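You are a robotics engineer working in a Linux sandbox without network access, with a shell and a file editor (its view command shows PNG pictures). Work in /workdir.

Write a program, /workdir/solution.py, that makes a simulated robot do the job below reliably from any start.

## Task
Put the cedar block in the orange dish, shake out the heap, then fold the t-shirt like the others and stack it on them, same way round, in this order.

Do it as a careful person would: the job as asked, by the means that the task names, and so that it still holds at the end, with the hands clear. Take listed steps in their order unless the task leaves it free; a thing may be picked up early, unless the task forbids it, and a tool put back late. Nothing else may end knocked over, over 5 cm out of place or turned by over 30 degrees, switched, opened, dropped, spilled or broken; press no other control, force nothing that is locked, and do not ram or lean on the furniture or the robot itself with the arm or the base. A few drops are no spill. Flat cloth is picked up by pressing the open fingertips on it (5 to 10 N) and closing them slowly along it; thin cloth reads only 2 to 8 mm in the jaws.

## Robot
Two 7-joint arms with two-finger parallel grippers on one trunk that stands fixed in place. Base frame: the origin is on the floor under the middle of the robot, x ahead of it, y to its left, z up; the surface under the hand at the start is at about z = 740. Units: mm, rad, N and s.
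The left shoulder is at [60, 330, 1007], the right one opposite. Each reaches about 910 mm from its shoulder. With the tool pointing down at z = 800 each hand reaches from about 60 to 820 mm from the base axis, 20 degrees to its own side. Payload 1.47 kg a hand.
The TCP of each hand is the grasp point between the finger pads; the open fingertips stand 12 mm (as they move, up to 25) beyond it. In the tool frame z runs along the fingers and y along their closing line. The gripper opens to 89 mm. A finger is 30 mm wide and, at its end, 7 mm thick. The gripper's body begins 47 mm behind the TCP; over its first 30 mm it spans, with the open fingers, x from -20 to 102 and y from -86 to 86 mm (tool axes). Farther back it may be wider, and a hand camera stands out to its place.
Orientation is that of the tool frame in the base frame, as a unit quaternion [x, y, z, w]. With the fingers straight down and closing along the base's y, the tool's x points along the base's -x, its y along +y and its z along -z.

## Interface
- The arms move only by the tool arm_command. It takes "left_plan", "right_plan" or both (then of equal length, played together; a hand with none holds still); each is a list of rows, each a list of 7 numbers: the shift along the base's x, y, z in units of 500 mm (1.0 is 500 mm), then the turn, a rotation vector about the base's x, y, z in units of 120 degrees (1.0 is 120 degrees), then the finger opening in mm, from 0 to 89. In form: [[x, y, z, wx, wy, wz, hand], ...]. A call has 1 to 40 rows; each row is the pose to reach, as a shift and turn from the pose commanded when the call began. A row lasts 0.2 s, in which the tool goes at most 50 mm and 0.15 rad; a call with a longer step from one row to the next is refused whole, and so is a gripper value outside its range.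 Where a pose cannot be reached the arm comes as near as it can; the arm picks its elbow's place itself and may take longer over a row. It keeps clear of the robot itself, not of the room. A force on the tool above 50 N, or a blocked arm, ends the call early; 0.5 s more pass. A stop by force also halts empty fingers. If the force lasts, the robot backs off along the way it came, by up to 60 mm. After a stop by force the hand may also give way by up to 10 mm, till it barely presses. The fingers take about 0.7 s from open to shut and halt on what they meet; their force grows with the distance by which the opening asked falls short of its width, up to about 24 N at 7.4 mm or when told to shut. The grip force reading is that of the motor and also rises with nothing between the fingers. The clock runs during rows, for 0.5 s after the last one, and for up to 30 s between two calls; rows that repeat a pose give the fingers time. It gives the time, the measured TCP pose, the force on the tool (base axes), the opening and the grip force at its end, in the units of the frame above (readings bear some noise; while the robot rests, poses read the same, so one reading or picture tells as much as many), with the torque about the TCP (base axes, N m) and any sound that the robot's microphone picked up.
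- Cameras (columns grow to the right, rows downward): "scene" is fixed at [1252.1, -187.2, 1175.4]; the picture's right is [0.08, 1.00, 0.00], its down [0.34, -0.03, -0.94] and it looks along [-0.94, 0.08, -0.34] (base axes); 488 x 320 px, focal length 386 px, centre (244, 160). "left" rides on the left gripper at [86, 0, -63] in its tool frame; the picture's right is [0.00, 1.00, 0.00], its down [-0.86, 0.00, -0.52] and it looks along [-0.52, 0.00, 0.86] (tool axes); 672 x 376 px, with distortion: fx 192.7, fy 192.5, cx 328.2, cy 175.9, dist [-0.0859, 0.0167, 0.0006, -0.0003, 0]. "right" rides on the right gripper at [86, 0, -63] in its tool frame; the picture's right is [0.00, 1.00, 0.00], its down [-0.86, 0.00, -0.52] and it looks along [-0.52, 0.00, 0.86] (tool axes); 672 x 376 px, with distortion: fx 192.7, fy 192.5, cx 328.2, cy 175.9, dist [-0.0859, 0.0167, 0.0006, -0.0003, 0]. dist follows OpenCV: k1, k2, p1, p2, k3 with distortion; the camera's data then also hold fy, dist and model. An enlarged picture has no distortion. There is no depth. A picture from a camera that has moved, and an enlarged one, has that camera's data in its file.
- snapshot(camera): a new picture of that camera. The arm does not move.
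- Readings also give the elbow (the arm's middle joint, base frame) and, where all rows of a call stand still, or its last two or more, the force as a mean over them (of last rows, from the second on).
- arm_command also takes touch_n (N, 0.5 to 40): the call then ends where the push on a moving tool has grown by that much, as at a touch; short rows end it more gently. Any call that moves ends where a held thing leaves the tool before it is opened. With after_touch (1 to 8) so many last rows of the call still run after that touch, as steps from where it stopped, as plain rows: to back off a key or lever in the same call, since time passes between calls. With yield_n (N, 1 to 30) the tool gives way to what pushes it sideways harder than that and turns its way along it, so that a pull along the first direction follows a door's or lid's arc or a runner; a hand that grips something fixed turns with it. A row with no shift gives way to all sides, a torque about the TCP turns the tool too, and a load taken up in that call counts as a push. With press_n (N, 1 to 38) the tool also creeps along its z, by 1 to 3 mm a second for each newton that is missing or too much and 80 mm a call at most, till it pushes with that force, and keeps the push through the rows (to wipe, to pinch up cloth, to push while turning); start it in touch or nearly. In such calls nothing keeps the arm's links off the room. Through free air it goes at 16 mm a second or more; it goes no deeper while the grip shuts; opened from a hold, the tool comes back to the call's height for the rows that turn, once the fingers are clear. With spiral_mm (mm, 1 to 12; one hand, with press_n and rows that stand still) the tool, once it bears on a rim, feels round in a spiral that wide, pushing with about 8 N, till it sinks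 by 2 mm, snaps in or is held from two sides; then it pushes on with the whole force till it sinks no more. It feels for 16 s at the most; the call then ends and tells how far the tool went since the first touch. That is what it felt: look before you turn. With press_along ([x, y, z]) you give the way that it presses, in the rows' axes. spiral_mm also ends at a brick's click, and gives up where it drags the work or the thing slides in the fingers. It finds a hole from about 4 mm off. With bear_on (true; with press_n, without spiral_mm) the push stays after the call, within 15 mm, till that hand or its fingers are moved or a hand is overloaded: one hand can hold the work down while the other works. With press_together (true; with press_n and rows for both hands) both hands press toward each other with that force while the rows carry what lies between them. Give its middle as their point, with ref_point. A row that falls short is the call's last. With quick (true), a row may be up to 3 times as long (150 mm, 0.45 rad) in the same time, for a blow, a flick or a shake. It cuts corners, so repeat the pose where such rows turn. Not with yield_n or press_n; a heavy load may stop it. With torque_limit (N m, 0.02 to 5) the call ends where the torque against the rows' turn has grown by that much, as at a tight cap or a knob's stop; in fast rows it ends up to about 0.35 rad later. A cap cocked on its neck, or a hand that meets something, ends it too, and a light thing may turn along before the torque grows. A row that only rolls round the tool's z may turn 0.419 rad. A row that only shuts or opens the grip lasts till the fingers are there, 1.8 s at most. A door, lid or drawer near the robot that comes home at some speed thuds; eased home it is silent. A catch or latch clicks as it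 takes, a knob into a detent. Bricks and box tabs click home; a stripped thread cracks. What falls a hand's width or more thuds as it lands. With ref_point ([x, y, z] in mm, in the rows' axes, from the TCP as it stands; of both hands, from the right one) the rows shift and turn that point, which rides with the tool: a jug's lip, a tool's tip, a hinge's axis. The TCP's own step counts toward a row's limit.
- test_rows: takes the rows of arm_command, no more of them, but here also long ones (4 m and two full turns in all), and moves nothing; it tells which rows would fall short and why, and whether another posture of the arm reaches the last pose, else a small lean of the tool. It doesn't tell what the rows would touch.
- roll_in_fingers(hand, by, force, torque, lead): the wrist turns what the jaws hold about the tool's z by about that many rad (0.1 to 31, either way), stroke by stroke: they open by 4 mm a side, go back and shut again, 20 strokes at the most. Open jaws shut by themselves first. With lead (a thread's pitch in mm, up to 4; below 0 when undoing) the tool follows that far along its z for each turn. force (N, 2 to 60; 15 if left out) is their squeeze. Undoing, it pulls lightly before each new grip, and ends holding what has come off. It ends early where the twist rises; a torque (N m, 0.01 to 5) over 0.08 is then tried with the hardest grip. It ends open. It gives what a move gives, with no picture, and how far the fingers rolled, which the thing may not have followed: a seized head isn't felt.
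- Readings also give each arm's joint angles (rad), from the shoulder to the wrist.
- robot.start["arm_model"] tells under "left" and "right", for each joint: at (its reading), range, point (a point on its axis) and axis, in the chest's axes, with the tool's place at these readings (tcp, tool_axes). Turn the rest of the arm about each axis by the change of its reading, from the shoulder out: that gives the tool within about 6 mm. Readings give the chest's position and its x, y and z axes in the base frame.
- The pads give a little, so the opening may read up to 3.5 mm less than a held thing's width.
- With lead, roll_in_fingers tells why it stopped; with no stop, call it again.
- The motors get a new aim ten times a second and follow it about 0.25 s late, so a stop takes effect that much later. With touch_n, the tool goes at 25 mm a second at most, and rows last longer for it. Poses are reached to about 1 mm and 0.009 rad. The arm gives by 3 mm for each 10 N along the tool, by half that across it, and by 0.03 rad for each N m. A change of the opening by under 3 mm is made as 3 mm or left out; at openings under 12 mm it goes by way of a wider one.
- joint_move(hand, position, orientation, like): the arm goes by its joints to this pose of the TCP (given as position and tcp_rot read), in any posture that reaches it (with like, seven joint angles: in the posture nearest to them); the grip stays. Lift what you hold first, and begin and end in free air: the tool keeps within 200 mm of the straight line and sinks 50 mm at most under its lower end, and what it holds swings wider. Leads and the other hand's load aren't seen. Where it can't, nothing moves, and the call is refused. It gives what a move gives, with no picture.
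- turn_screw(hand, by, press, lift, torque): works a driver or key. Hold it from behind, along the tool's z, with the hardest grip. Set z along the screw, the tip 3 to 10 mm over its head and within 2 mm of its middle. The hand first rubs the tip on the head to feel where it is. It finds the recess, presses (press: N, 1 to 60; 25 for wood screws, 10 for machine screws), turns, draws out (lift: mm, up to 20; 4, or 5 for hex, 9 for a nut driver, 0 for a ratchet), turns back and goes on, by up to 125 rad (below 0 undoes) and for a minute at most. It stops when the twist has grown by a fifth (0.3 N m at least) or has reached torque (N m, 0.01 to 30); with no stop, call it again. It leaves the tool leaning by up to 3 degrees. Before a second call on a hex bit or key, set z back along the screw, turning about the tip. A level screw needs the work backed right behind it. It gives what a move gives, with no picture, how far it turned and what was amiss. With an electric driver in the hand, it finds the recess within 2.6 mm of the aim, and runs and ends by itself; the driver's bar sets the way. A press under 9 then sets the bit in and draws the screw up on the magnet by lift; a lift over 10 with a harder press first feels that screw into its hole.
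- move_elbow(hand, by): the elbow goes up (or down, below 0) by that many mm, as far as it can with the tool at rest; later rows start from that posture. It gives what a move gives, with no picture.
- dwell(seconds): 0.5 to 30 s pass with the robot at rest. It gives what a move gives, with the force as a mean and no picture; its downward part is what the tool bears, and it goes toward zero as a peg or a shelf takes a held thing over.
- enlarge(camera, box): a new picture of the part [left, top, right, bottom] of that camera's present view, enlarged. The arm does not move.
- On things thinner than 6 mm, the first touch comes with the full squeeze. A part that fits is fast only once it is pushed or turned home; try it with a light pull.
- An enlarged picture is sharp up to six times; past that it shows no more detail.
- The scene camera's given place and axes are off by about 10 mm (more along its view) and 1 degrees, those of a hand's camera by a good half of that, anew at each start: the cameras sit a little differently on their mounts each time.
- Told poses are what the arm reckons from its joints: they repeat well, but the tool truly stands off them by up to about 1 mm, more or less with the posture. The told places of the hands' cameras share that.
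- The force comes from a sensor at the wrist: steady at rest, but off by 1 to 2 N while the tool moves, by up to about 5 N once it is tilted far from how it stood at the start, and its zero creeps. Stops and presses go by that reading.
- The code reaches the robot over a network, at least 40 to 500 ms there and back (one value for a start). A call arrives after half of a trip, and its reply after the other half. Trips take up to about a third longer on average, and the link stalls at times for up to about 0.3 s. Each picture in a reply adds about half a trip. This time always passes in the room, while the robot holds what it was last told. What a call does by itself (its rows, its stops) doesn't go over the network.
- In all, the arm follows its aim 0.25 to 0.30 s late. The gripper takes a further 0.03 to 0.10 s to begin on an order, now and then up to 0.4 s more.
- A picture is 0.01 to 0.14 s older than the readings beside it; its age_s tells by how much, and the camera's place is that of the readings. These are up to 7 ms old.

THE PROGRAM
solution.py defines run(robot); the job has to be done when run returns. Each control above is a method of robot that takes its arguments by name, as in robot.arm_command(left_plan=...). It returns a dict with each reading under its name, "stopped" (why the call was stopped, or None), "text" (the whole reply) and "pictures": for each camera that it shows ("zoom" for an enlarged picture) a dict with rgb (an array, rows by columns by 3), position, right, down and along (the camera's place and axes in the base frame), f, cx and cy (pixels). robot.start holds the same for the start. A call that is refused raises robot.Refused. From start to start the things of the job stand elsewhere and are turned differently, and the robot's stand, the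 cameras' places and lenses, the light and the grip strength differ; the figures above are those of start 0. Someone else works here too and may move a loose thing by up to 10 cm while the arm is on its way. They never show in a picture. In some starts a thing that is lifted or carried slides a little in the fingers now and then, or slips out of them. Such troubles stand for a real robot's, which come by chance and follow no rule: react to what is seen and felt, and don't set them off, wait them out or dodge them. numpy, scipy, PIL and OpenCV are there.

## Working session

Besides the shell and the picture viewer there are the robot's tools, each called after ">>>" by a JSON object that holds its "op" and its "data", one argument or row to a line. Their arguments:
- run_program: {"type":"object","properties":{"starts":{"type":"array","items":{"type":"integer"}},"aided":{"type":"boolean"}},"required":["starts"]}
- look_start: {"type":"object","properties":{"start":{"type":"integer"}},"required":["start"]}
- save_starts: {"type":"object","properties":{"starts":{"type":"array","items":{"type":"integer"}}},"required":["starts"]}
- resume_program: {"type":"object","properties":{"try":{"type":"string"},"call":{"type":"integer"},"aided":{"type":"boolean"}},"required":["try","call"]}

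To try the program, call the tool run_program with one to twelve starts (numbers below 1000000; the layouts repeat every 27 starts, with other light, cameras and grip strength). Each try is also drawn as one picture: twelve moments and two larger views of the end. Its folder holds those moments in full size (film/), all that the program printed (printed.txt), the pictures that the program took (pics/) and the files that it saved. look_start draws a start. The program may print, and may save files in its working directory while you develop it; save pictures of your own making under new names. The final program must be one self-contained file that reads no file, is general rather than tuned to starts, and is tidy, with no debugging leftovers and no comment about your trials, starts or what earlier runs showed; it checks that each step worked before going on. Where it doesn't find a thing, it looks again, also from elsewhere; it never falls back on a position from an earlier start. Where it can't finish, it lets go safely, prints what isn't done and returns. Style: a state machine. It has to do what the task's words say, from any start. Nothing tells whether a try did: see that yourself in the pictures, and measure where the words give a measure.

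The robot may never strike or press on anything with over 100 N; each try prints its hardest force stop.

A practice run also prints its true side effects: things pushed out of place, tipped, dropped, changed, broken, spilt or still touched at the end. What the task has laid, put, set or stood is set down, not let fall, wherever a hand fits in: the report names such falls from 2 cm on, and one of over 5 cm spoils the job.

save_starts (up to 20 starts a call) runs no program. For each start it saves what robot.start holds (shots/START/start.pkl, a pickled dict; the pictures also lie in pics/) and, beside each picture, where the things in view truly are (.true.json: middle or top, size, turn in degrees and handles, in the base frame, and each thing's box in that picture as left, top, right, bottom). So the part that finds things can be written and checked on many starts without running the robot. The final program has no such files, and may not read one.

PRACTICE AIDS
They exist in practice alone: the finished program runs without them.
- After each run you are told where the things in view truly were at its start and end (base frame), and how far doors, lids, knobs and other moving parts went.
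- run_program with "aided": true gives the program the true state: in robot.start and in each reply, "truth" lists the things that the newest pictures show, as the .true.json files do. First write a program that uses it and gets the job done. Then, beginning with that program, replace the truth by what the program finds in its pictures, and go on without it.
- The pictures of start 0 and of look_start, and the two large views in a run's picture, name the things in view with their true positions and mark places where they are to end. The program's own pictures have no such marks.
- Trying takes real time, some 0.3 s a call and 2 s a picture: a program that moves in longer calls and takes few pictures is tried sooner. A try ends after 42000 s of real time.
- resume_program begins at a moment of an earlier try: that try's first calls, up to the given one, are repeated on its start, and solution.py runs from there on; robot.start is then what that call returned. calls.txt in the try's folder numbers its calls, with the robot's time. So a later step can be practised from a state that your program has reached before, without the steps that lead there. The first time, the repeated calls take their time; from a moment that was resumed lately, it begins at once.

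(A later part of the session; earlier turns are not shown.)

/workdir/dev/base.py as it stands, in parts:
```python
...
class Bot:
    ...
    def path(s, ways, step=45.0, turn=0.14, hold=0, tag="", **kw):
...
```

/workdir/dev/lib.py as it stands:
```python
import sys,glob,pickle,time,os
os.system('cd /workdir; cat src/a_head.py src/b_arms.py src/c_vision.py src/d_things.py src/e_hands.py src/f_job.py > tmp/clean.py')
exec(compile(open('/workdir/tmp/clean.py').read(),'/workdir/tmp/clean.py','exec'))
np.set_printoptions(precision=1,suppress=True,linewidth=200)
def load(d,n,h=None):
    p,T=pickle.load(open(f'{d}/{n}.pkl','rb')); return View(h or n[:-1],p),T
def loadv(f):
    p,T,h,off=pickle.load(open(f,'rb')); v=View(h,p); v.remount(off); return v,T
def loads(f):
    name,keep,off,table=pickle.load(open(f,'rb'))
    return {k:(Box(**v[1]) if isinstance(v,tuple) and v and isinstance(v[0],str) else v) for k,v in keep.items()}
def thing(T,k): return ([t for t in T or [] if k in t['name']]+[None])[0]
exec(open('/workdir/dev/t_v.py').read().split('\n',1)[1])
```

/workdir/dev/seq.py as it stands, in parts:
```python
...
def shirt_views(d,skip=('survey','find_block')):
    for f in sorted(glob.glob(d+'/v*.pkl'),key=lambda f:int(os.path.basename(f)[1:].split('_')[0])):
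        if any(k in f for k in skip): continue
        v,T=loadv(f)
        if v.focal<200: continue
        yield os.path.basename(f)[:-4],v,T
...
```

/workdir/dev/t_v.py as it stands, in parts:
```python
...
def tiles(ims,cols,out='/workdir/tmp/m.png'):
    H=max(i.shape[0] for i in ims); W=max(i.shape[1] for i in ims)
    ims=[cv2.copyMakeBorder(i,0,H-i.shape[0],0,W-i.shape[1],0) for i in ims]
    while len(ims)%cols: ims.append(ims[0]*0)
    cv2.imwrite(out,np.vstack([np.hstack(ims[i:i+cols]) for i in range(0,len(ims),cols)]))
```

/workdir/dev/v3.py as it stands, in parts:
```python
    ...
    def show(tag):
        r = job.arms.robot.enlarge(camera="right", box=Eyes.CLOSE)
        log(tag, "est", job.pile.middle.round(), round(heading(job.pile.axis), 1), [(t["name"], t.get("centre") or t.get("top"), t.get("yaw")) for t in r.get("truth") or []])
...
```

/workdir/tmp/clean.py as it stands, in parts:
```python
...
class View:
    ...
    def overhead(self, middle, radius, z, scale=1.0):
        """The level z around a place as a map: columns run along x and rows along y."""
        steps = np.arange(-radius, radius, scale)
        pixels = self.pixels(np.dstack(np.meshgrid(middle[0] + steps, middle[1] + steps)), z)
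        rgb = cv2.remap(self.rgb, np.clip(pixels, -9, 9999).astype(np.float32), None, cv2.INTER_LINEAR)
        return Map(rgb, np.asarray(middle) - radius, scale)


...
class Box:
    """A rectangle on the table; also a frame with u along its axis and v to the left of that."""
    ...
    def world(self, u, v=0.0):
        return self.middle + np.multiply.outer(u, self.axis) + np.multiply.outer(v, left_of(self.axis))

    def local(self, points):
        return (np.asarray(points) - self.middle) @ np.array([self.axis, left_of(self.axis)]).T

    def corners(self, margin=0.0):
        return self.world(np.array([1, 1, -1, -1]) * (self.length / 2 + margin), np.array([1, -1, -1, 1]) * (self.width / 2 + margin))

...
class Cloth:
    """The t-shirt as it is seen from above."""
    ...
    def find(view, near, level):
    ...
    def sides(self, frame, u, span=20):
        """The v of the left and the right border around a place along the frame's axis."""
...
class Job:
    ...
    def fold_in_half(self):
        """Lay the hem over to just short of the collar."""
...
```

>>> {"op": "run_program", "data": {
  "starts": [103,82,84,94,96,90,95,105,81,100,86,88],
  "aided": true
}}

```text
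start 103: the program ran to its end; ended at 402 s after 220 calls; force stops 0; side effects: none; picture: runs/023_start103/film.png
truly, at the start (base frame, mm): cedar block middle [336.0, -17.0, 796.0], turned 179.0 degrees; orange dish top [554.0, 1.0, 743.0], turned -81.0 degrees; pink daisy t-shirt middle [617.0, 714.0, 772.0], its own corners (two of the hem, then the upper outer ends) [[617.0, 635.0, 741.0], [613.0, 708.0, 741.0], [718.0, 759.0, 741.0], [537.0, 664.0, 741.0]], the middle of its top edge [644.0, 797.0, 745.0], 21% lying open; folded teal t-shirt middle [335.0, -16.0, 776.0], turned -90.0 degrees; orange dish middle [554.0, 1.0, 748.0], turned -81.0 degrees; folded yellow t-shirt middle [333.0, -13.0, 755.0], turned -92.0 degrees; shirt tray middle [332.0, -13.0, 744.0], turned -91.0 degrees
truly, at the end (base frame, mm): cedar block middle [553.0, -2.0, 754.0], turned -81.0 degrees; orange dish top [554.0, 1.0, 743.0], turned -81.0 degrees; pink daisy t-shirt middle [307.0, -21.0, 798.0], its own corners (two of the hem, then the upper outer ends) [[420.0, 69.0, 796.0], [405.0, -97.0, 792.0], [319.0, -7.0, 792.0], [355.0, -30.0, 794.0]], the middle of its top edge [421.0, -18.0, 788.0], 31% lying open
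Stopped: time cap
Not done: stacking the t-shirt

start 82: the program ran to its end; ended at 522 s after 280 calls; force stops 0; side effects: none; picture: runs/023_start82/film.png
truly, at the start (base frame, mm): cedar block middle [405.0, -337.0, 796.0], turned -169.0 degrees; orange dish top [618.0, -353.0, 743.0], turned -91.0 degrees; pink daisy t-shirt middle [612.0, 294.0, 772.0], its own corners (two of the hem, then the upper outer ends) [[618.0, 215.0, 741.0], [608.0, 288.0, 741.0], [709.0, 346.0, 741.0], [536.0, 238.0, 741.0]], the middle of its top edge [632.0, 379.0, 745.0], 21% lying open; folded teal t-shirt middle [404.0, -336.0, 776.0], turned -78.0 degrees; folded yellow t-shirt middle [403.0, -327.0, 755.0], turned -81.0 degrees; shirt tray middle [400.0, -334.0, 744.0], turned -79.0 degrees; orange dish middle [618.0, -353.0, 748.0], turned -91.0 degrees
truly, at the end (base frame, mm): cedar block middle [620.0, -355.0, 754.0], turned 90.0 degrees; orange dish top [618.0, -353.0, 743.0], turned -91.0 degrees; pink daisy t-shirt middle [366.0, -9.0, 753.0], its own corners (two of the hem, then the upper outer ends) [[247.0, 8.0, 746.0], [268.0, -88.0, 745.0], [341.0, 23.0, 763.0], [374.0, -8.0, 757.0]], the middle of its top edge [262.0, -47.0, 742.0], 28% lying open; folded teal t-shirt middle [404.0, -336.0, 776.0], turned -78.0 degrees
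Stopped: line up failed too often
Not done: stacking the t-shirt

start 84: the program ran to its end; ended at 378 s after 189 calls; force stops 0; side effects: none; picture: runs/023_start84/film.png
truly, at the start (base frame, mm): cedar block middle [334.0, -359.0, 796.0], turned 180.0 degrees; orange dish top [564.0, -398.0, 743.0], turned -105.0 degrees; pink daisy t-shirt middle [531.0, 282.0, 772.0], its own corners (two of the hem, then the upper outer ends) [[540.0, 203.0, 741.0], [527.0, 275.0, 741.0], [626.0, 338.0, 741.0], [457.0, 223.0, 741.0]], the middle of its top edge [548.0, 367.0, 745.0], 20% lying open; folded teal t-shirt middle [333.0, -358.0, 776.0], turned -89.0 degrees; folded yellow t-shirt middle [332.0, -355.0, 755.0], turned -91.0 degrees; shirt tray middle [330.0, -355.0, 744.0], turned -90.0 degrees; orange dish middle [564.0, -398.0, 748.0], turned -105.0 degrees
truly, at the end (base frame, mm): cedar block middle [566.0, -401.0, 754.0], turned -105.0 degrees; orange dish top [564.0, -398.0, 743.0], turned -105.0 degrees; pink daisy t-shirt middle [308.0, -355.0, 801.0], its own corners (two of the hem, then the upper outer ends) [[396.0, -292.0, 804.0], [394.0, -458.0, 782.0], [320.0, -336.0, 801.0], [325.0, -371.0, 817.0]], the middle of its top edge [423.0, -339.0, 788.0], 29% lying open; folded teal t-shirt middle [333.0, -358.0, 776.0], turned -89.0 degrees; folded yellow t-shirt middle [331.0, -355.0, 755.0], turned -91.0 degrees
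Done.

start 94: the program ran to its end; ended at 425 s after 230 calls; force stops 0; side effects: none; picture: runs/023_start94/film.png
truly, at the start (base frame, mm): cedar block middle [363.0, -434.0, 796.0], turned -175.0 degrees; orange dish top [567.0, -404.0, 743.0], turned -87.0 degrees; pink daisy t-shirt middle [567.0, 263.0, 772.0], its own corners (two of the hem, then the upper outer ends) [[588.0, 186.0, 741.0], [565.0, 255.0, 741.0], [653.0, 332.0, 741.0], [504.0, 193.0, 741.0]], the middle of its top edge [572.0, 349.0, 745.0], 20% lying open; folded teal t-shirt middle [362.0, -433.0, 776.0], turned -83.0 degrees; folded yellow t-shirt middle [362.0, -426.0, 755.0], turned -86.0 degrees; shirt tray middle [359.0, -431.0, 744.0], turned -85.0 degrees; orange dish middle [567.0, -404.0, 748.0], turned -87.0 degrees
truly, at the end (base frame, mm): cedar block middle [567.0, -406.0, 754.0], turned 92.0 degrees; orange dish top [567.0, -404.0, 743.0], turned -87.0 degrees; pink daisy t-shirt middle [334.0, -434.0, 798.0], its own corners (two of the hem, then the upper outer ends) [[437.0, -356.0, 791.0], [458.0, -459.0, 794.0], [334.0, -414.0, 792.0], [362.0, -450.0, 796.0]], the middle of its top edge [439.0, -408.0, 793.0], 29% lying open; folded teal t-shirt middle [361.0, -433.0, 776.0], turned -80.0 degrees; folded yellow t-shirt middle [361.0, -424.0, 755.0], turned -82.0 degrees; shirt tray middle [358.0, -430.0, 744.0], turned -81.0 degrees
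Done.

start 96: the program ran to its end; ended at 437 s after 197 calls; force stops 0; side effects: none; picture: runs/023_start96/film.png
truly, at the start (base frame, mm): cedar block middle [400.0, -684.0, 796.0], turned -174.0 degrees; orange dish top [609.0, -653.0, 743.0], turned -93.0 degrees; pink daisy t-shirt middle [679.0, 7.0, 772.0], its own corners (two of the hem, then the upper outer ends) [[680.0, -72.0, 741.0], [675.0, 0.0, 741.0], [779.0, 52.0, 741.0], [600.0, -45.0, 741.0]], the middle of its top edge [705.0, 90.0, 745.0], 20% lying open; folded teal t-shirt middle [399.0, -683.0, 776.0], turned -83.0 degrees; folded yellow t-shirt middle [399.0, -676.0, 755.0], turned -86.0 degrees; shirt tray middle [395.0, -681.0, 744.0], turned -84.0 degrees
truly, at the end (base frame, mm): cedar block middle [607.0, -655.0, 754.0], turned 87.0 degrees; orange dish top [609.0, -653.0, 743.0], turned -93.0 degrees; pink daisy t-shirt middle [374.0, -685.0, 798.0], its own corners (two of the hem, then the upper outer ends) [[455.0, -605.0, 794.0], [498.0, -729.0, 792.0], [389.0, -672.0, 791.0], [407.0, -697.0, 806.0]], the middle of its top edge [484.0, -668.0, 788.0], 31% lying open; folded teal t-shirt middle [395.0, -684.0, 776.0], turned -79.0 degrees; folded yellow t-shirt middle [395.0, -675.0, 755.0], turned -81.0 degrees; shirt tray middle [392.0, -682.0, 744.0], turned -80.0 degrees
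Done.

start 90: the program ran to its end; ended at 521 s after 280 calls; force stops 0; side effects: none; picture: runs/023_start90/film.png
truly, at the start (base frame, mm): cedar block middle [505.0, -381.0, 796.0], turned -168.0 degrees; orange dish top [723.0, -398.0, 743.0], turned -89.0 degrees; pink daisy t-shirt middle [809.0, 279.0, 772.0], its own corners (two of the hem, then the upper outer ends) [[840.0, 206.0, 741.0], [808.0, 272.0, 741.0], [886.0, 359.0, 741.0], [755.0, 202.0, 741.0]], the middle of its top edge [803.0, 366.0, 745.0], 20% lying open; folded teal t-shirt middle [504.0, -380.0, 776.0], turned -77.0 degrees; folded yellow t-shirt middle [503.0, -371.0, 755.0], turned -80.0 degrees; shirt tray middle [500.0, -377.0, 744.0], turned -78.0 degrees; orange dish middle [723.0, -398.0, 748.0], turned -89.0 degrees
truly, at the end (base frame, mm): cedar block middle [726.0, -398.0, 754.0], turned 91.0 degrees; orange dish top [723.0, -398.0, 743.0], turned -89.0 degrees; pink daisy t-shirt middle [470.0, -381.0, 799.0], its own corners (two of the hem, then the upper outer ends) [[559.0, -302.0, 799.0], [590.0, -413.0, 791.0], [461.0, -381.0, 792.0], [462.0, -374.0, 801.0]], the middle of its top edge [574.0, -323.0, 793.0], 30% lying open
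Done.

start 95: the program ran to its end; ended at 429 s after 206 calls; force stops 0; side effects: none; picture: runs/023_start95/film.png
truly, at the start (base frame, mm): cedar block middle [501.0, -235.0, 796.0], turned -171.0 degrees; orange dish top [718.0, -229.0, 743.0], turned -88.0 degrees; pink daisy t-shirt middle [789.0, 447.0, 772.0], its own corners (two of the hem, then the upper outer ends) [[800.0, 369.0, 741.0], [786.0, 440.0, 741.0], [884.0, 504.0, 741.0], [717.0, 386.0, 741.0]], the middle of its top edge [805.0, 533.0, 745.0], 20% lying open; folded teal t-shirt middle [500.0, -234.0, 776.0], turned -80.0 degrees; folded yellow t-shirt middle [500.0, -224.0, 755.0], turned -83.0 degrees; shirt tray middle [497.0, -231.0, 744.0], turned -81.0 degrees
truly, at the end (base frame, mm): cedar block middle [719.0, -231.0, 754.0], turned -88.0 degrees; orange dish top [718.0, -229.0, 743.0], turned -88.0 degrees; pink daisy t-shirt middle [470.0, -241.0, 800.0], its own corners (two of the hem, then the upper outer ends) [[552.0, -166.0, 788.0], [546.0, -291.0, 796.0], [461.0, -228.0, 792.0], [506.0, -244.0, 796.0]], the middle of its top edge [589.0, -219.0, 788.0], 30% lying open
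Stopped: time cap
Not done: stacking the t-shirt

start 105: the program ran to its end; ended at 460 s after 217 calls; force stops 0; side effects: none; picture: runs/023_start105/film.png
truly, at the start (base frame, mm): cedar block middle [442.0, -739.0, 796.0], turned 176.0 degrees; orange dish top [664.0, -684.0, 743.0], turned -83.0 degrees; pink daisy t-shirt middle [713.0, -45.0, 772.0], its own corners (two of the hem, then the upper outer ends) [[705.0, -123.0, 741.0], [709.0, -51.0, 741.0], [818.0, -11.0, 741.0], [629.0, -87.0, 741.0]], the middle of its top edge [749.0, 35.0, 745.0], 21% lying open; folded teal t-shirt middle [441.0, -738.0, 776.0], turned -93.0 degrees; folded yellow t-shirt middle [439.0, -737.0, 755.0], turned -95.0 degrees; shirt tray middle [438.0, -734.0, 744.0], turned -94.0 degrees
truly, at the end (base frame, mm): cedar block middle [662.0, -688.0, 754.0], turned 96.0 degrees; orange dish top [664.0, -684.0, 743.0], turned -83.0 degrees; pink daisy t-shirt middle [414.0, -736.0, 800.0], its own corners (two of the hem, then the upper outer ends) [[506.0, -643.0, 793.0], [498.0, -784.0, 803.0], [425.0, -722.0, 792.0], [444.0, -758.0, 802.0]], the middle of its top edge [531.0, -732.0, 788.0], 30% lying open; folded teal t-shirt middle [441.0, -741.0, 776.0], turned -89.0 degrees
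Done.

start 81: the program ran to its end; ended at 496 s after 282 calls; force stops 0; side effects: none; picture: runs/023_start81/film.png
truly, at the start (base frame, mm): cedar block middle [355.0, -492.0, 796.0], turned 170.0 degrees; orange dish top [574.0, -469.0, 743.0], turned -89.0 degrees; pink daisy t-shirt middle [627.0, 205.0, 772.0], its own corners (two of the hem, then the upper outer ends) [[632.0, 125.0, 741.0], [623.0, 198.0, 741.0], [725.0, 255.0, 741.0], [551.0, 149.0, 741.0]], the middle of its top edge [648.0, 289.0, 745.0], 21% lying open; folded teal t-shirt middle [354.0, -491.0, 776.0], turned -98.0 degrees; folded yellow t-shirt middle [352.0, -493.0, 755.0], turned -101.0 degrees; orange dish middle [574.0, -469.0, 748.0], turned -89.0 degrees; shirt tray middle [351.0, -487.0, 744.0], turned -100.0 degrees
truly, at the end (base frame, mm): cedar block middle [574.0, -471.0, 754.0], turned 90.0 degrees; orange dish top [574.0, -469.0, 743.0], turned -89.0 degrees; pink daisy t-shirt middle [363.0, -8.0, 752.0], its own corners (two of the hem, then the upper outer ends) [[246.0, 4.0, 747.0], [270.0, -89.0, 746.0], [347.0, 20.0, 762.0], [376.0, -6.0, 750.0]], the middle of its top edge [260.0, -50.0, 742.0], 28% lying open; folded teal t-shirt middle [354.0, -490.0, 776.0], turned -98.0 degrees; folded yellow t-shirt middle [352.0, -493.0, 755.0], turned -101.0 degrees; shirt tray middle [351.0, -487.0, 744.0], turned -100.0 degrees
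Stopped: line up failed too often
Not done: stacking the t-shirt

start 100: the program ran to its end; ended at 383 s after 186 calls; force stops 0; side effects: none; picture: runs/023_start100/film.png
truly, at the start (base frame, mm): cedar block middle [408.0, -375.0, 796.0], turned 176.0 degrees; orange dish top [620.0, -415.0, 743.0], turned -80.0 degrees; pink daisy t-shirt middle [587.0, 274.0, 772.0], its own corners (two of the hem, then the upper outer ends) [[579.0, 195.0, 741.0], [583.0, 268.0, 741.0], [693.0, 307.0, 741.0], [503.0, 232.0, 741.0]], the middle of its top edge [623.0, 353.0, 745.0], 20% lying open; folded teal t-shirt middle [407.0, -374.0, 776.0], turned -92.0 degrees; folded yellow t-shirt middle [405.0, -374.0, 755.0], turned -95.0 degrees; shirt tray middle [404.0, -371.0, 744.0], turned -94.0 degrees; orange dish middle [620.0, -415.0, 748.0], turned -80.0 degrees
truly, at the end (base frame, mm): cedar block middle [622.0, -417.0, 754.0], turned 100.0 degrees; orange dish top [620.0, -415.0, 743.0], turned -80.0 degrees; pink daisy t-shirt middle [383.0, -378.0, 799.0], its own corners (two of the hem, then the upper outer ends) [[474.0, -312.0, 803.0], [493.0, -433.0, 796.0], [387.0, -360.0, 798.0], [416.0, -406.0, 800.0]], the middle of its top edge [501.0, -371.0, 788.0], 30% lying open; folded teal t-shirt middle [403.0, -378.0, 776.0], turned -87.0 degrees; folded yellow t-shirt middle [403.0, -373.0, 755.0], turned -90.0 degrees
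Done.

start 86: the program ran to its end; ended at 519 s after 277 calls; force stops 0; side effects: none; picture: runs/023_start86/film.png
truly, at the start (base frame, mm): cedar block middle [350.0, -371.0, 796.0], turned 174.0 degrees; orange dish top [559.0, -321.0, 743.0], turned -89.0 degrees; pink daisy t-shirt middle [547.0, 308.0, 772.0], its own corners (two of the hem, then the upper outer ends) [[545.0, 228.0, 741.0], [543.0, 301.0, 741.0], [650.0, 348.0, 741.0], [466.0, 259.0, 741.0]], the middle of its top edge [577.0, 389.0, 745.0], 21% lying open; folded teal t-shirt middle [349.0, -370.0, 776.0], turned -94.0 degrees; folded yellow t-shirt middle [347.0, -370.0, 755.0], turned -97.0 degrees; orange dish middle [559.0, -321.0, 748.0], turned -89.0 degrees; shirt tray middle [346.0, -366.0, 744.0], turned -96.0 degrees
truly, at the end (base frame, mm): cedar block middle [562.0, -319.0, 754.0], turned 91.0 degrees; orange dish top [559.0, -321.0, 743.0], turned -89.0 degrees; pink daisy t-shirt middle [368.0, 6.0, 753.0], its own corners (two of the hem, then the upper outer ends) [[267.0, 69.0, 752.0], [270.0, -20.0, 748.0], [386.0, 15.0, 755.0], [368.0, -3.0, 752.0]], the middle of its top edge [258.0, 54.0, 742.0], 28% lying open; folded teal t-shirt middle [349.0, -370.0, 776.0], turned -94.0 degrees; folded yellow t-shirt middle [347.0, -370.0, 755.0], turned -97.0 degrees; shirt tray middle [346.0, -366.0, 744.0], turned -96.0 degrees
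Stopped: line up failed too often
Not done: stacking the t-shirt

start 88: the program ran to its end; ended at 482 s after 274 calls; force stops 0; side effects: none; picture: runs/023_start88/film.png
truly, at the start (base frame, mm): cedar block middle [416.0, -332.0, 796.0], turned 176.0 degrees; orange dish top [621.0, -326.0, 743.0], turned -87.0 degrees; pink daisy t-shirt middle [645.0, 288.0, 772.0], its own corners (two of the hem, then the upper outer ends) [[652.0, 209.0, 741.0], [641.0, 281.0, 741.0], [741.0, 342.0, 741.0], [570.0, 230.0, 741.0]], the middle of its top edge [664.0, 373.0, 745.0], 20% lying open; folded teal t-shirt middle [415.0, -331.0, 776.0], turned -93.0 degrees; folded yellow t-shirt middle [414.0, -330.0, 755.0], turned -95.0 degrees; shirt tray middle [413.0, -327.0, 744.0], turned -94.0 degrees; orange dish middle [621.0, -326.0, 748.0], turned -87.0 degrees
truly, at the end (base frame, mm): cedar block middle [620.0, -329.0, 754.0], turned 93.0 degrees; orange dish top [621.0, -326.0, 743.0], turned -87.0 degrees; pink daisy t-shirt middle [362.0, -8.0, 753.0], its own corners (two of the hem, then the upper outer ends) [[240.0, 8.0, 749.0], [266.0, -90.0, 747.0], [347.0, 27.0, 764.0], [376.0, -28.0, 758.0]], the middle of its top edge [253.0, -39.0, 742.0], 28% lying open; folded teal t-shirt middle [415.0, -331.0, 776.0], turned -93.0 degrees
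Stopped: line up failed too often
Not done: stacking the t-shirt
```

```bash
cd /workdir; cat dev/fin.py dev/pk.py dev/seq.py; for s in 103 82 84 94 96 90 95 105 81 100 86 88; do echo "#### $s"; grep -E "^==|packet" runs/023_start$s/log.txt | sed 's/ R[0-9]* calls=[0-9]*//; s/== //; s/t=//' | tr '\n' ' ' | sed 's/  */ /g' | cut -c1-900; echo; done
```

```text
# fin.py run starts: close views on the pile with the pile's true rectangle (green) and +25 (yellow)
exec(open('/workdir/dev/seq.py').read().split("if __name__")[0])
run=sys.argv[1]; ims=[]; COLS=int(os.environ.get('COLS',5)); N=int(os.environ.get('N',5))
for s in sys.argv[2:]:
    d=f'runs/{run}_start{s}'; V=[x for x in shirt_views(d) if any(k in x[0] for k in os.environ.get('PAT','tidy').split(','))]
    if not V: continue
    st=loads(sorted(glob.glob(d+'/s*.state'),key=lambda f:int(os.path.basename(f)[1:].split('_')[0]))[-1]); pile=st['pile']; row=[]
    for n,v,T in (V if len(V)<=N else V[:N-1]+V[-1:]):
        top=v.overhead(pile.middle,170,795,0.9); im=top.rgb.copy()
        for m,c in ((0,(0,255,0)),(25,(255,255,0))):
            cv2.polylines(im,[np.round((Box(pile.middle,pile.axis,229,189).corners(m)-top.origin)/top.scale).astype('i4')],True,c,1)
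        top.rgb=im; t=thing(T,'pink')
        row.append(show(top,txt=f"{s} {n[:8]} "+(f"{t.get('size')} z{t['top_z']:.0f}" if t else '')))
    ims+=row+([np.zeros((10,10,3),'u1')]*(-len(row)%COLS) if N>1 else [])
tiles(ims,COLS)
exec(open('/workdir/dev/seq.py').read().split("if __name__")[0])
run=sys.argv[1]; ims=[]; pat=os.environ.get('PAT','turn,stack').split(','); N=int(os.environ.get('N',2))
for s in sys.argv[2:]:
    k=0
    for n,v,T in shirt_views(f'runs/{run}_start{s}'):
        if not any(p in n for p in pat) or centre(v) is None or k>=N: continue
        c=Cloth.find(v,centre(v),752); b=Box.around(c.outline); k+=1
        ims.append(show(v.overhead(b.middle,150,752,0.8),txt=f"{s} {n[:8]} {b.length:.0f}x{b.width:.0f} z{thing(T,'pink')['top_z'] if T else 0:.0f}"))
tiles(ims,int(os.environ.get('COLS',5)))
# usage: seq.py run starts... : overhead shirt views in order
exec(open('/workdir/dev/lib.py').read())
def shirt_views(d,skip=('survey','find_block')):
    for f in sorted(glob.glob(d+'/v*.pkl'),key=lambda f:int(os.path.basename(f)[1:].split('_')[0])):
        if any(k in f for k in skip): continue
        v,T=loadv(f)
        if v.focal<200: continue
        yield os.path.basename(f)[:-4],v,T
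def centre(v):
    top=v.overhead(v.ground(v.centre[None]-(0,60))[0],500,745,5.0); P=top.patches(top.shirt,12000,10,10)
    return Box.around(P[0]).middle if P and v.shows_whole(P[0],745) else None
if __name__=='__main__':
    run=sys.argv[1]; pat=os.environ.get('PAT','').split(','); N=int(os.environ.get('N',6)); sc=float(os.environ.get('SC',2)); R=float(os.environ.get('R',270)); ims=[]; COLS=int(os.environ.get('COLS',N))
    for s in sys.argv[2:]:
        row=[]
        for n,v,T in shirt_views(f'runs/{run}_start{s}'):
            if not any(p in n for p in pat): continue
            c=centre(v)
            if c is None: continue
            row.append(show(v.overhead(c,R,float(os.environ.get('Z',745)),sc),txt=f'{s} {n}'))
        row=row[int(os.environ.get('SKIP',0)):][:N]
        ims+=row+[np.zeros((10,10,3),'u1')]*(-len(row)%COLS)
    tiles(ims,COLS)
#### 103
survey 0.0 find_block 30.3 move_block 34.2 find_block 49.0 take_heap 55.0 take_heap 74.8 shake_out 88.4 judge_shirt 105.0 lay_flat 114.9 judge_shirt 142.6 spread_sleeves 148.1 spread_sleeves 163.2 fold_sides 163.2 fold_sides 176.6 fold_sides 199.2 fold_sides 217.2 fold_sides 236.7 fold_in_half 236.7 line_up 258.3 packet [569. 344.] 2.6 217 204 out 6 line_up 277.5 packet [569. 343.] 2.5 215 204 out 5 line_up 298.8 packet [355. 167.] 163.3 218 204 out 6 line_up 318.3 packet [352. 165.] 168.8 219 204 out 6 stack 327.3 tidy 349.0 packet [ 319. -104.] -2.0 224 221 out 6 tidy 359.6 packet [ 319. -104.] -1.8 224 220 out 5 tidy 367.3 packet [ 319. -105.] -1.8 225 220 out 5 tidy 375.2 packet [ 320. -104.] -2.0 225 220 out 6 tidy 383.1 packet [ 320. -105.] -1.7 225 221 out 5 loosen 384.9 return_tray 387.3 return_tray 399.0 

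#### 82
survey 0.0 find_block 35.9 move_block 40.5 find_block 56.2 take_heap 62.8 shake_out 84.0 judge_shirt 101.0 lay_flat 107.2 judge_shirt 131.7 spread_sleeves 137.1 spread_sleeves 149.7 spread_sleeves 162.2 fold_sides 162.2 fold_sides 185.0 fold_sides 205.3 fold_sides 223.3 fold_sides 244.1 fold_in_half 244.1 line_up 265.3 packet [563. 65.] -0.8 218 198 out 5 line_up 289.6 packet [353. -14.] -160.5 220 195 out 7 line_up 314.6 packet [352. -14.] -161.6 220 195 out 8 line_up 332.4 packet [353. -13.] -162.6 220 195 out 7 line_up 350.0 packet [352. -12.] -163.3 219 195 out 8 line_up 368.4 packet [352. -12.] -164.3 220 195 out 8 line_up 386.6 packet [353. -13.] -164.3 220 195 out 8 line_up 404.2 packet [353. -13.] -164.5 220 195 out 8 line_up 425.4 packet [353. -13.] -164.7 220 195 out 8 line_up 442.7 packet [353. -13.] -164.7 220 195 out 8 line_up 460.0 packet [352. -12.] -164.8 220 195 out 8 li

#### 84
survey 0.0 find_block 35.0 move_block 39.6 find_block 54.4 take_heap 60.7 shake_out 76.3 judge_shirt 93.9 lay_flat 99.2 judge_shirt 127.6 spread_sleeves 133.0 spread_sleeves 145.8 fold_sides 145.8 fold_sides 167.7 fold_sides 189.3 fold_sides 212.1 fold_sides 233.6 fold_in_half 233.6 line_up 254.3 packet [569. 7.] 0.9 221 197 out 6 line_up 277.1 packet [352. 15.] 164.5 223 196 out 4 line_up 294.0 packet [351. 12.] 165.7 224 197 out 5 line_up 315.9 packet [352. 12.] 166.0 224 196 out 5 line_up 332.4 packet [351. 11.] 166.1 225 197 out 4 stack 341.9 tidy 368.6 packet [ 327. -358.] -1.2 232 213 out 11 return_tray 377.9 

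#### 94
survey 0.0 find_block 36.4 move_block 40.5 find_block 55.5 take_heap 61.9 shake_out 76.4 judge_shirt 92.4 lay_flat 97.8 judge_shirt 125.2 spread_sleeves 130.5 spread_sleeves 144.5 spread_sleeves 157.8 spread_sleeves 170.4 fold_sides 170.4 fold_sides 192.7 fold_sides 207.7 fold_sides 225.6 fold_sides 241.2 fold_in_half 241.2 line_up 263.8 packet [570. 1.] 0.6 222 200 out 5 line_up 289.7 packet [348. 9.] 163.1 222 196 out 4 line_up 308.2 packet [348. 8.] 168.4 224 195 out 4 line_up 332.4 packet [348. 7.] 168.3 224 196 out 5 stack 340.1 tidy 362.6 packet [ 340. -270.] 10.3 221 203 out 3 tidy 374.7 packet [ 341. -270.] 9.6 221 202 out 4 tidy 386.6 packet [ 342. -270.] 9.7 221 202 out 4 tidy 396.7 packet [ 341. -270.] 9.8 222 202 out 4 tidy 405.1 packet [ 341. -270.] 9.7 221 202 out 4 return_tray 409.3 return_tray 423.3 

#### 96
survey 0.0 find_block 39.0 move_block 44.8 find_block 62.2 take_heap 70.0 shake_out 85.6 judge_shirt 103.2 lay_flat 108.9 judge_shirt 140.3 spread_sleeves 146.7 spread_sleeves 162.7 spread_sleeves 176.6 spread_sleeves 190.6 fold_sides 190.6 fold_sides 210.9 fold_sides 232.9 fold_sides 259.0 fold_sides 283.1 fold_in_half 283.1 line_up 305.4 packet [550. -72.] 4.9 216 204 out 7 line_up 330.4 packet [348. 8.] 167.0 219 206 out 5 line_up 367.8 packet [348. 8.] 166.9 219 205 out 5 stack 375.3 tidy 398.9 packet [ 379. -269.] 10.2 223 213 out 6 tidy 411.8 packet [ 381. -270.] 10.4 224 212 out 6 return_tray 416.1 return_tray 434.2 

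#### 90
survey 0.0 find_block 34.5 move_block 39.0 find_block 49.9 move_block 53.7 find_block 70.2 take_heap 77.5 take_heap 95.1 shake_out 108.5 judge_shirt 123.9 lay_flat 128.6 judge_shirt 158.7 spread_sleeves 163.6 spread_sleeves 178.2 spread_sleeves 192.5 spread_sleeves 207.3 fold_sides 207.3 fold_sides 227.0 fold_sides 248.0 fold_sides 270.2 fold_sides 286.4 fold_in_half 286.4 line_up 305.2 packet [672. 31.] 1.1 217 210 out 5 line_up 329.6 packet [448. 12.] 157.6 220 207 out 7 line_up 347.9 packet [445. 12.] 164.5 223 206 out 7 line_up 365.4 packet [445. 12.] 164.5 223 207 out 6 line_up 381.9 packet [445. 12.] 164.5 223 206 out 7 line_up 402.0 packet [447. 10.] 166.2 223 207 out 6 line_up 425.3 packet [447. 11.] 166.3 223 207 out 6 stack 432.9 tidy 458.6 packet [ 486. -269.] 16.9 230 206 out 8 tidy 470.9 packet [ 485. -270.] 16.7 231 206 out 9 tidy 479.6 packet [ 485. -270.] 16.7 231 206 out

#### 95
survey 0.0 find_block 38.5 move_block 43.6 find_block 60.5 take_heap 68.7 take_heap 89.8 shake_out 108.0 judge_shirt 126.6 lay_flat 131.9 judge_shirt 161.0 spread_sleeves 166.1 spread_sleeves 182.2 spread_sleeves 198.7 fold_sides 198.7 fold_sides 214.0 fold_sides 236.7 fold_sides 254.0 fold_sides 273.8 fold_in_half 273.8 line_up 293.3 packet [662. 179.] 1.9 211 206 out 12 line_up 321.4 packet [439. 41.] 165.3 220 207 out 10 line_up 343.1 packet [446. 32.] 175.7 216 207 out 11 stack 355.6 tidy 382.0 packet [ 487. -236.] 9.2 223 220 out 10 tidy 395.4 packet [ 488. -236.] 8.3 225 219 out 11 tidy 404.9 packet [ 488. -236.] 8.1 225 219 out 12 tidy 414.6 packet [ 488. -236.] 8.0 225 219 out 12 tidy 424.2 packet [ 489. -236.] 8.0 225 219 out 11 loosen 426.2 return_tray 428.8 

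#### 105
survey 0.0 find_block 37.5 move_block 43.1 find_block 61.2 take_heap 69.5 take_heap 86.8 shake_out 105.2 judge_shirt 120.5 lay_flat 125.6 judge_shirt 156.8 spread_sleeves 162.3 spread_sleeves 179.0 spread_sleeves 194.6 fold_sides 194.6 fold_sides 219.2 fold_sides 236.3 fold_sides 251.5 fold_sides 268.4 fold_in_half 268.4 line_up 291.6 packet [ 600. -148.] -1.5 217 202 out 5 line_up 320.8 packet [381. -34.] -169.9 220 203 out 3 line_up 354.8 packet [382. -34.] -169.8 220 203 out 3 stack 363.7 tidy 388.1 packet [ 423. -289.] 4.8 226 210 out 10 tidy 401.0 packet [ 423. -289.] 4.7 226 209 out 10 tidy 414.9 packet [ 423. -289.] 4.8 226 209 out 10 tidy 424.5 packet [ 424. -289.] 4.7 226 209 out 10 tidy 434.4 packet [ 424. -289.] 4.7 226 210 out 10 return_tray 439.1 return_tray 457.5 

#### 81
survey 0.0 find_block 33.3 move_block 37.5 find_block 51.7 take_heap 57.8 shake_out 71.7 judge_shirt 87.1 lay_flat 92.3 judge_shirt 119.8 spread_sleeves 125.2 spread_sleeves 137.1 spread_sleeves 148.9 fold_sides 148.9 fold_sides 169.9 fold_sides 188.2 fold_sides 205.3 fold_sides 225.5 fold_in_half 225.5 line_up 246.8 packet [571. -5.] -1.2 219 205 out 12 line_up 268.1 packet [352. -21.] -159.6 219 204 out 9 line_up 284.6 packet [351. -18.] -160.8 218 204 out 9 line_up 306.0 packet [352. -16.] -161.4 219 204 out 8 line_up 322.5 packet [352. -16.] -161.6 219 204 out 8 line_up 339.5 packet [352. -16.] -161.5 219 204 out 9 line_up 356.6 packet [352. -16.] -161.6 219 204 out 8 line_up 372.8 packet [352. -16.] -161.6 219 204 out 8 line_up 395.7 packet [352. -16.] -161.7 219 205 out 8 line_up 412.9 packet [352. -16.] -161.8 218 205 out 8 line_up 432.9 packet [351. -16.] -161.9 219 205 out 8 lin

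#### 100
survey 0.0 find_block 36.7 move_block 42.0 find_block 57.4 take_heap 64.0 shake_out 83.0 judge_shirt 99.2 lay_flat 105.4 judge_shirt 134.5 spread_sleeves 140.0 spread_sleeves 154.1 fold_sides 154.1 fold_sides 177.0 fold_sides 197.9 fold_sides 219.2 fold_sides 240.7 fold_in_half 240.7 line_up 258.8 packet [570. 5.] 1.2 219 209 out 3 line_up 284.9 packet [349. 8.] 166.0 222 203 out 5 line_up 301.8 packet [351. 7.] 169.5 219 203 out 5 line_up 326.0 packet [351. 7.] 169.4 219 203 out 5 stack 333.9 tidy 356.8 packet [ 394. -271.] 3.8 230 207 out 4 return_tray 364.3 return_tray 380.9 

#### 86
survey 0.0 find_block 32.5 move_block 36.9 find_block 51.5 take_heap 57.9 shake_out 78.2 judge_shirt 95.0 lay_flat 100.4 judge_shirt 130.9 spread_sleeves 136.2 spread_sleeves 149.5 spread_sleeves 163.0 fold_sides 163.0 fold_sides 187.7 fold_sides 209.0 fold_sides 231.8 fold_sides 252.6 fold_in_half 252.6 line_up 273.9 packet [566. 22.] 3.2 218 205 out 5 line_up 297.6 packet [348. 20.] 154.2 219 204 out 3 line_up 316.2 packet [349. 16.] 160.5 220 204 out 4 line_up 334.4 packet [349. 13.] 162.7 221 204 out 4 line_up 351.3 packet [350. 14.] 163.1 221 204 out 4 line_up 369.6 packet [349. 14.] 163.1 221 204 out 4 line_up 387.8 packet [349. 13.] 163.3 221 204 out 4 line_up 408.0 packet [350. 13.] 163.5 221 204 out 4 line_up 426.3 packet [350. 13.] 163.5 221 204 out 4 line_up 445.0 packet [350. 13.] 163.4 221 204 out 4 line_up 461.8 packet [350. 13.] 164.0 221 204 out 4 line_up 481.9 packet [35

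#### 88
survey 0.0 find_block 33.8 move_block 38.0 find_block 52.3 take_heap 58.0 shake_out 73.3 judge_shirt 90.2 lay_flat 95.4 judge_shirt 123.1 spread_sleeves 128.4 spread_sleeves 141.9 fold_sides 141.9 fold_sides 164.5 fold_sides 178.9 fold_sides 197.2 fold_sides 212.8 fold_in_half 212.8 line_up 234.9 packet [566. 34.] -1.5 219 202 out 3 line_up 257.6 packet [350. -16.] -163.3 220 197 out 3 line_up 279.4 packet [349. -14.] -164.5 220 198 out 3 line_up 295.6 packet [349. -14.] -164.5 220 197 out 3 line_up 313.4 packet [349. -15.] -164.5 219 197 out 3 line_up 329.7 packet [351. -14.] -164.7 220 198 out 3 line_up 348.8 packet [348. -13.] -164.6 220 198 out 3 line_up 365.2 packet [349. -13.] -164.6 220 197 out 3 line_up 382.8 packet [350. -13.] -164.6 219 197 out 3 line_up 403.5 packet [349. -14.] -164.7 220 198 out 3 line_up 419.8 packet [350. -14.] -164.7 219 197 out 3 line_up 439.6 packet [350
```

```bash
cd /workdir; N=1 COLS=4 python3 dev/fin.py 023 103 84 94 96 90 95 105 100; cp tmp/m.png tmp/m1.png; PAT=line_up N=1 COLS=4 python3 dev/pk.py 023 103 82 84 94 96 90 95 105 81 100 86 88; cp tmp/m.png tmp/m2.png
```

```text
(no output)
```

View /workdir/tmp/m1.png

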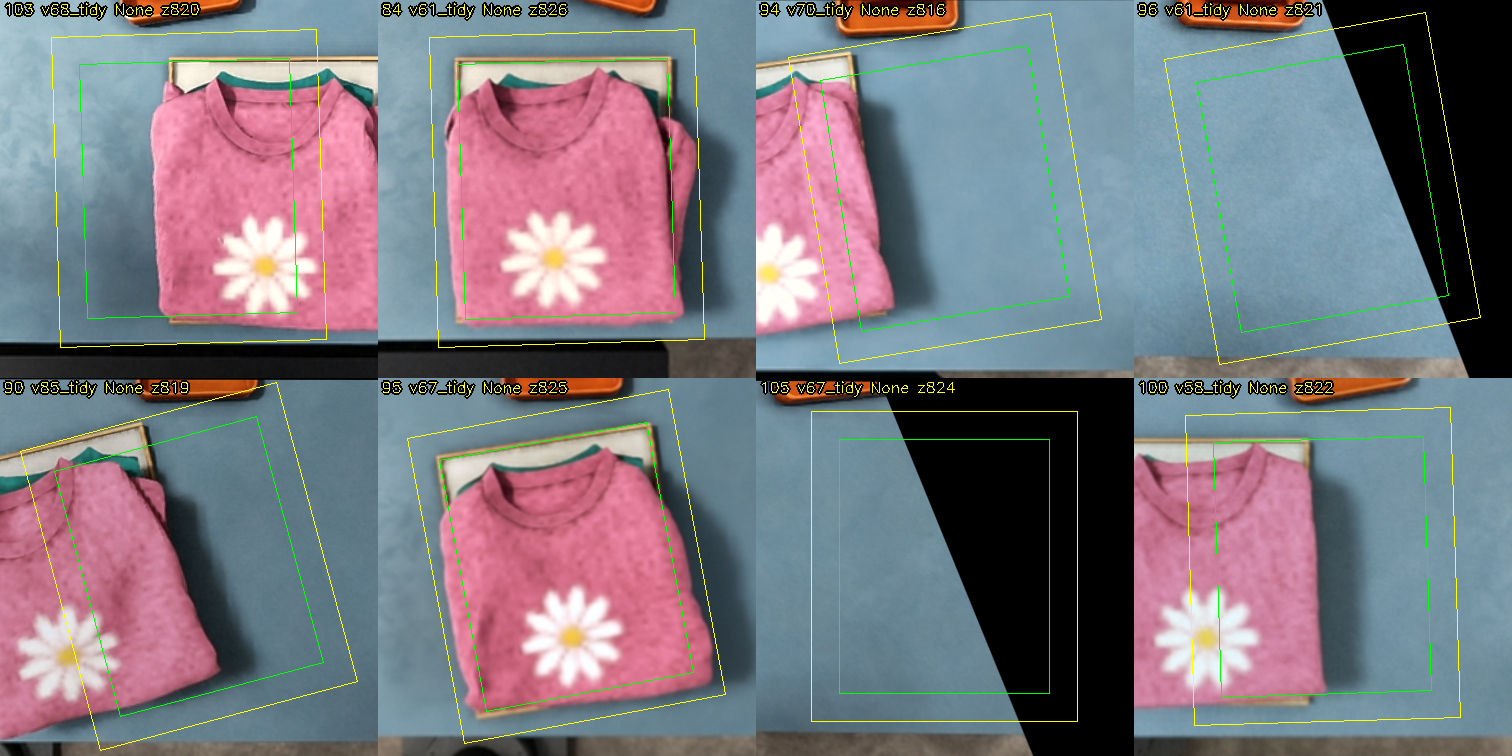

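View /workdir/tmp/m2.png

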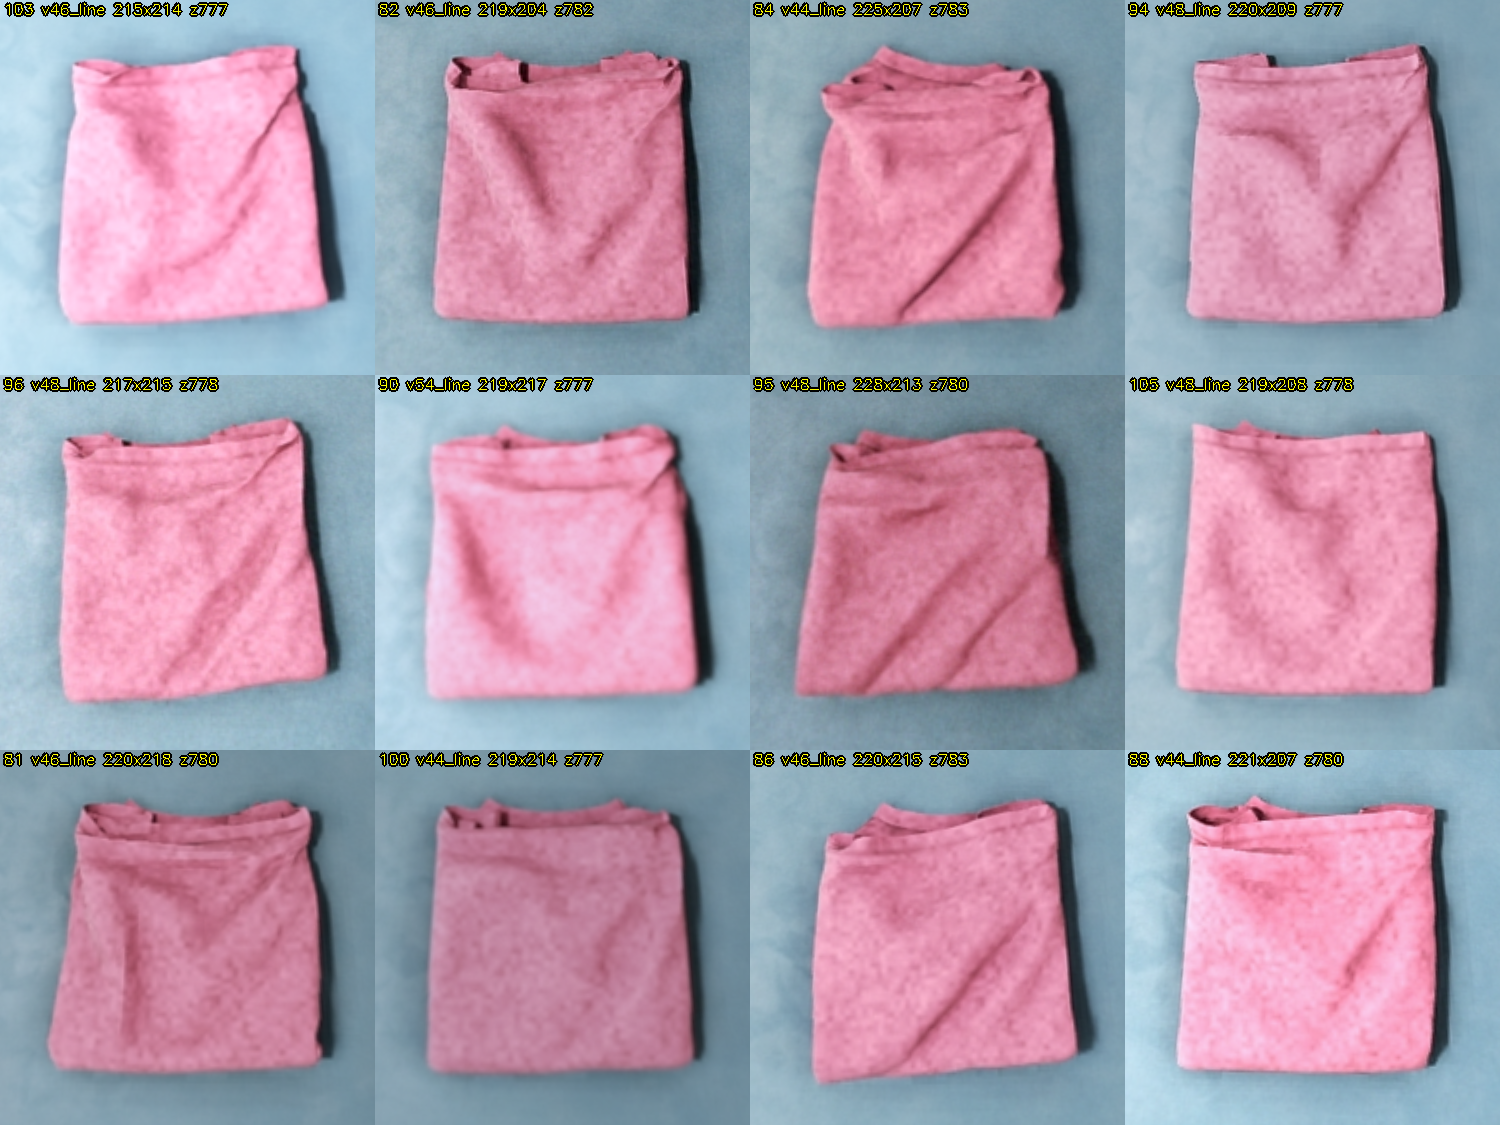

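```bash
cd /workdir; sed -i "s#st=loads(sorted(glob.glob(d+'/s\*.state')#st=loads(sorted(glob.glob(d+'/s*tidy.state')#" dev/fin.py; N=1 COLS=4 python3 dev/fin.py 023 103 84 94 96 90 95 105 100; cp tmp/m.png tmp/m1.png
cat > dev/sf.py <<'E'
# last view of fold_sides in the shirt's frame, with widths
exec(open('/workdir/dev/seq.py').read().split("if __name__")[0])
run=sys.argv[1]; ims=[]
for s in sys.argv[2:]:
    d=f'runs/{run}_start{s}'; V=[x for x in shirt_views(d) if 'fold_sides' in x[0]]
    F=sorted(glob.glob(d+'/s*fold_in_half.state'))
    if not F: continue
    fr=loads(F[0])['frame']; n,v,T=[x for x in V if int(x[0][1:].split('_')[0])<int(os.path.basename(F[0])[1:].split('_')[0])][-1]
    c=Cloth.find(v,fr.world(210),745)
    print(s,len(V),'len',round(fr.local(c.outline)[:,0].max()),*[f"{u}:{l:.0f}/{r:.0f}" for u in (20,70,130,200,270,330,380) for l,r in [c.sides(fr,u,12)]])
    top=v.overhead(fr.world(215),240,745,1.2); im=top.rgb.copy()
    cv2.polylines(im,[np.round((Box(fr.world(216),fr.axis,433,182).corners()-top.origin)/top.scale).astype('i4')],True,(0,255,0),1); top.rgb=im
    ims.append(show(top,txt=f"{s} z{thing(T,'pink')['top_z'] if T else 0:.0f}")[:,75:325])
tiles(ims,6)
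E
python3 dev/sf.py 023 103 82 84 94 96 90 95 105 81 100 86 88; cp tmp/m.png tmp/m2.png
```

```text
103 4 len 431 20:103/-92 70:106/-97 130:107/-102 200:99/-103 270:94/-103 330:84/-102 380:75/-100
82 4 len 430 20:91/-102 70:96/-105 130:99/-103 200:99/-100 270:97/-95 330:89/-92 380:83/-88
84 4 len 433 20:89/-91 70:101/-91 130:98/-93 200:97/-95 270:94/-95 330:91/-94 380:83/-92
94 4 len 431 20:95/-94 70:99/-99 130:100/-97 200:102/-97 270:98/-97 330:96/-93 380:85/-91
96 4 len 428 20:96/-103 70:99/-103 130:103/-108 200:99/-106 270:94/-107 330:90/-105 380:84/-102
90 4 len 430 20:100/-98 70:102/-102 130:109/-99 200:110/-100 270:108/-97 330:110/-89 380:98/-92
95 4 len 429 20:95/-85 70:103/-88 130:110/-101 200:111/-110 270:107/-111 330:91/-105 380:69/-99
105 4 len 430 20:94/-97 70:100/-98 130:105/-95 200:105/-94 270:100/-95 330:93/-92 380:82/-98
81 4 len 429 20:90/-100 70:97/-103 130:104/-104 200:104/-103 270:102/-99 330:98/-96 380:93/-94
100 4 len 426 20:98/-94 70:100/-98 130:103/-104 200:101/-104 270:98/-101 330:95/-101 380:88/-101
86 4 len 429 20:93/-99 70:101/-97 130:104/-101 200:110/-101 270:109/-98 330:102/-95 380:87/-93
88 4 len 433 20:95/-98 70:100/-100 130:103/-97 200:105/-96 270:101/-94 330:96/-90 380:88/-87
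```

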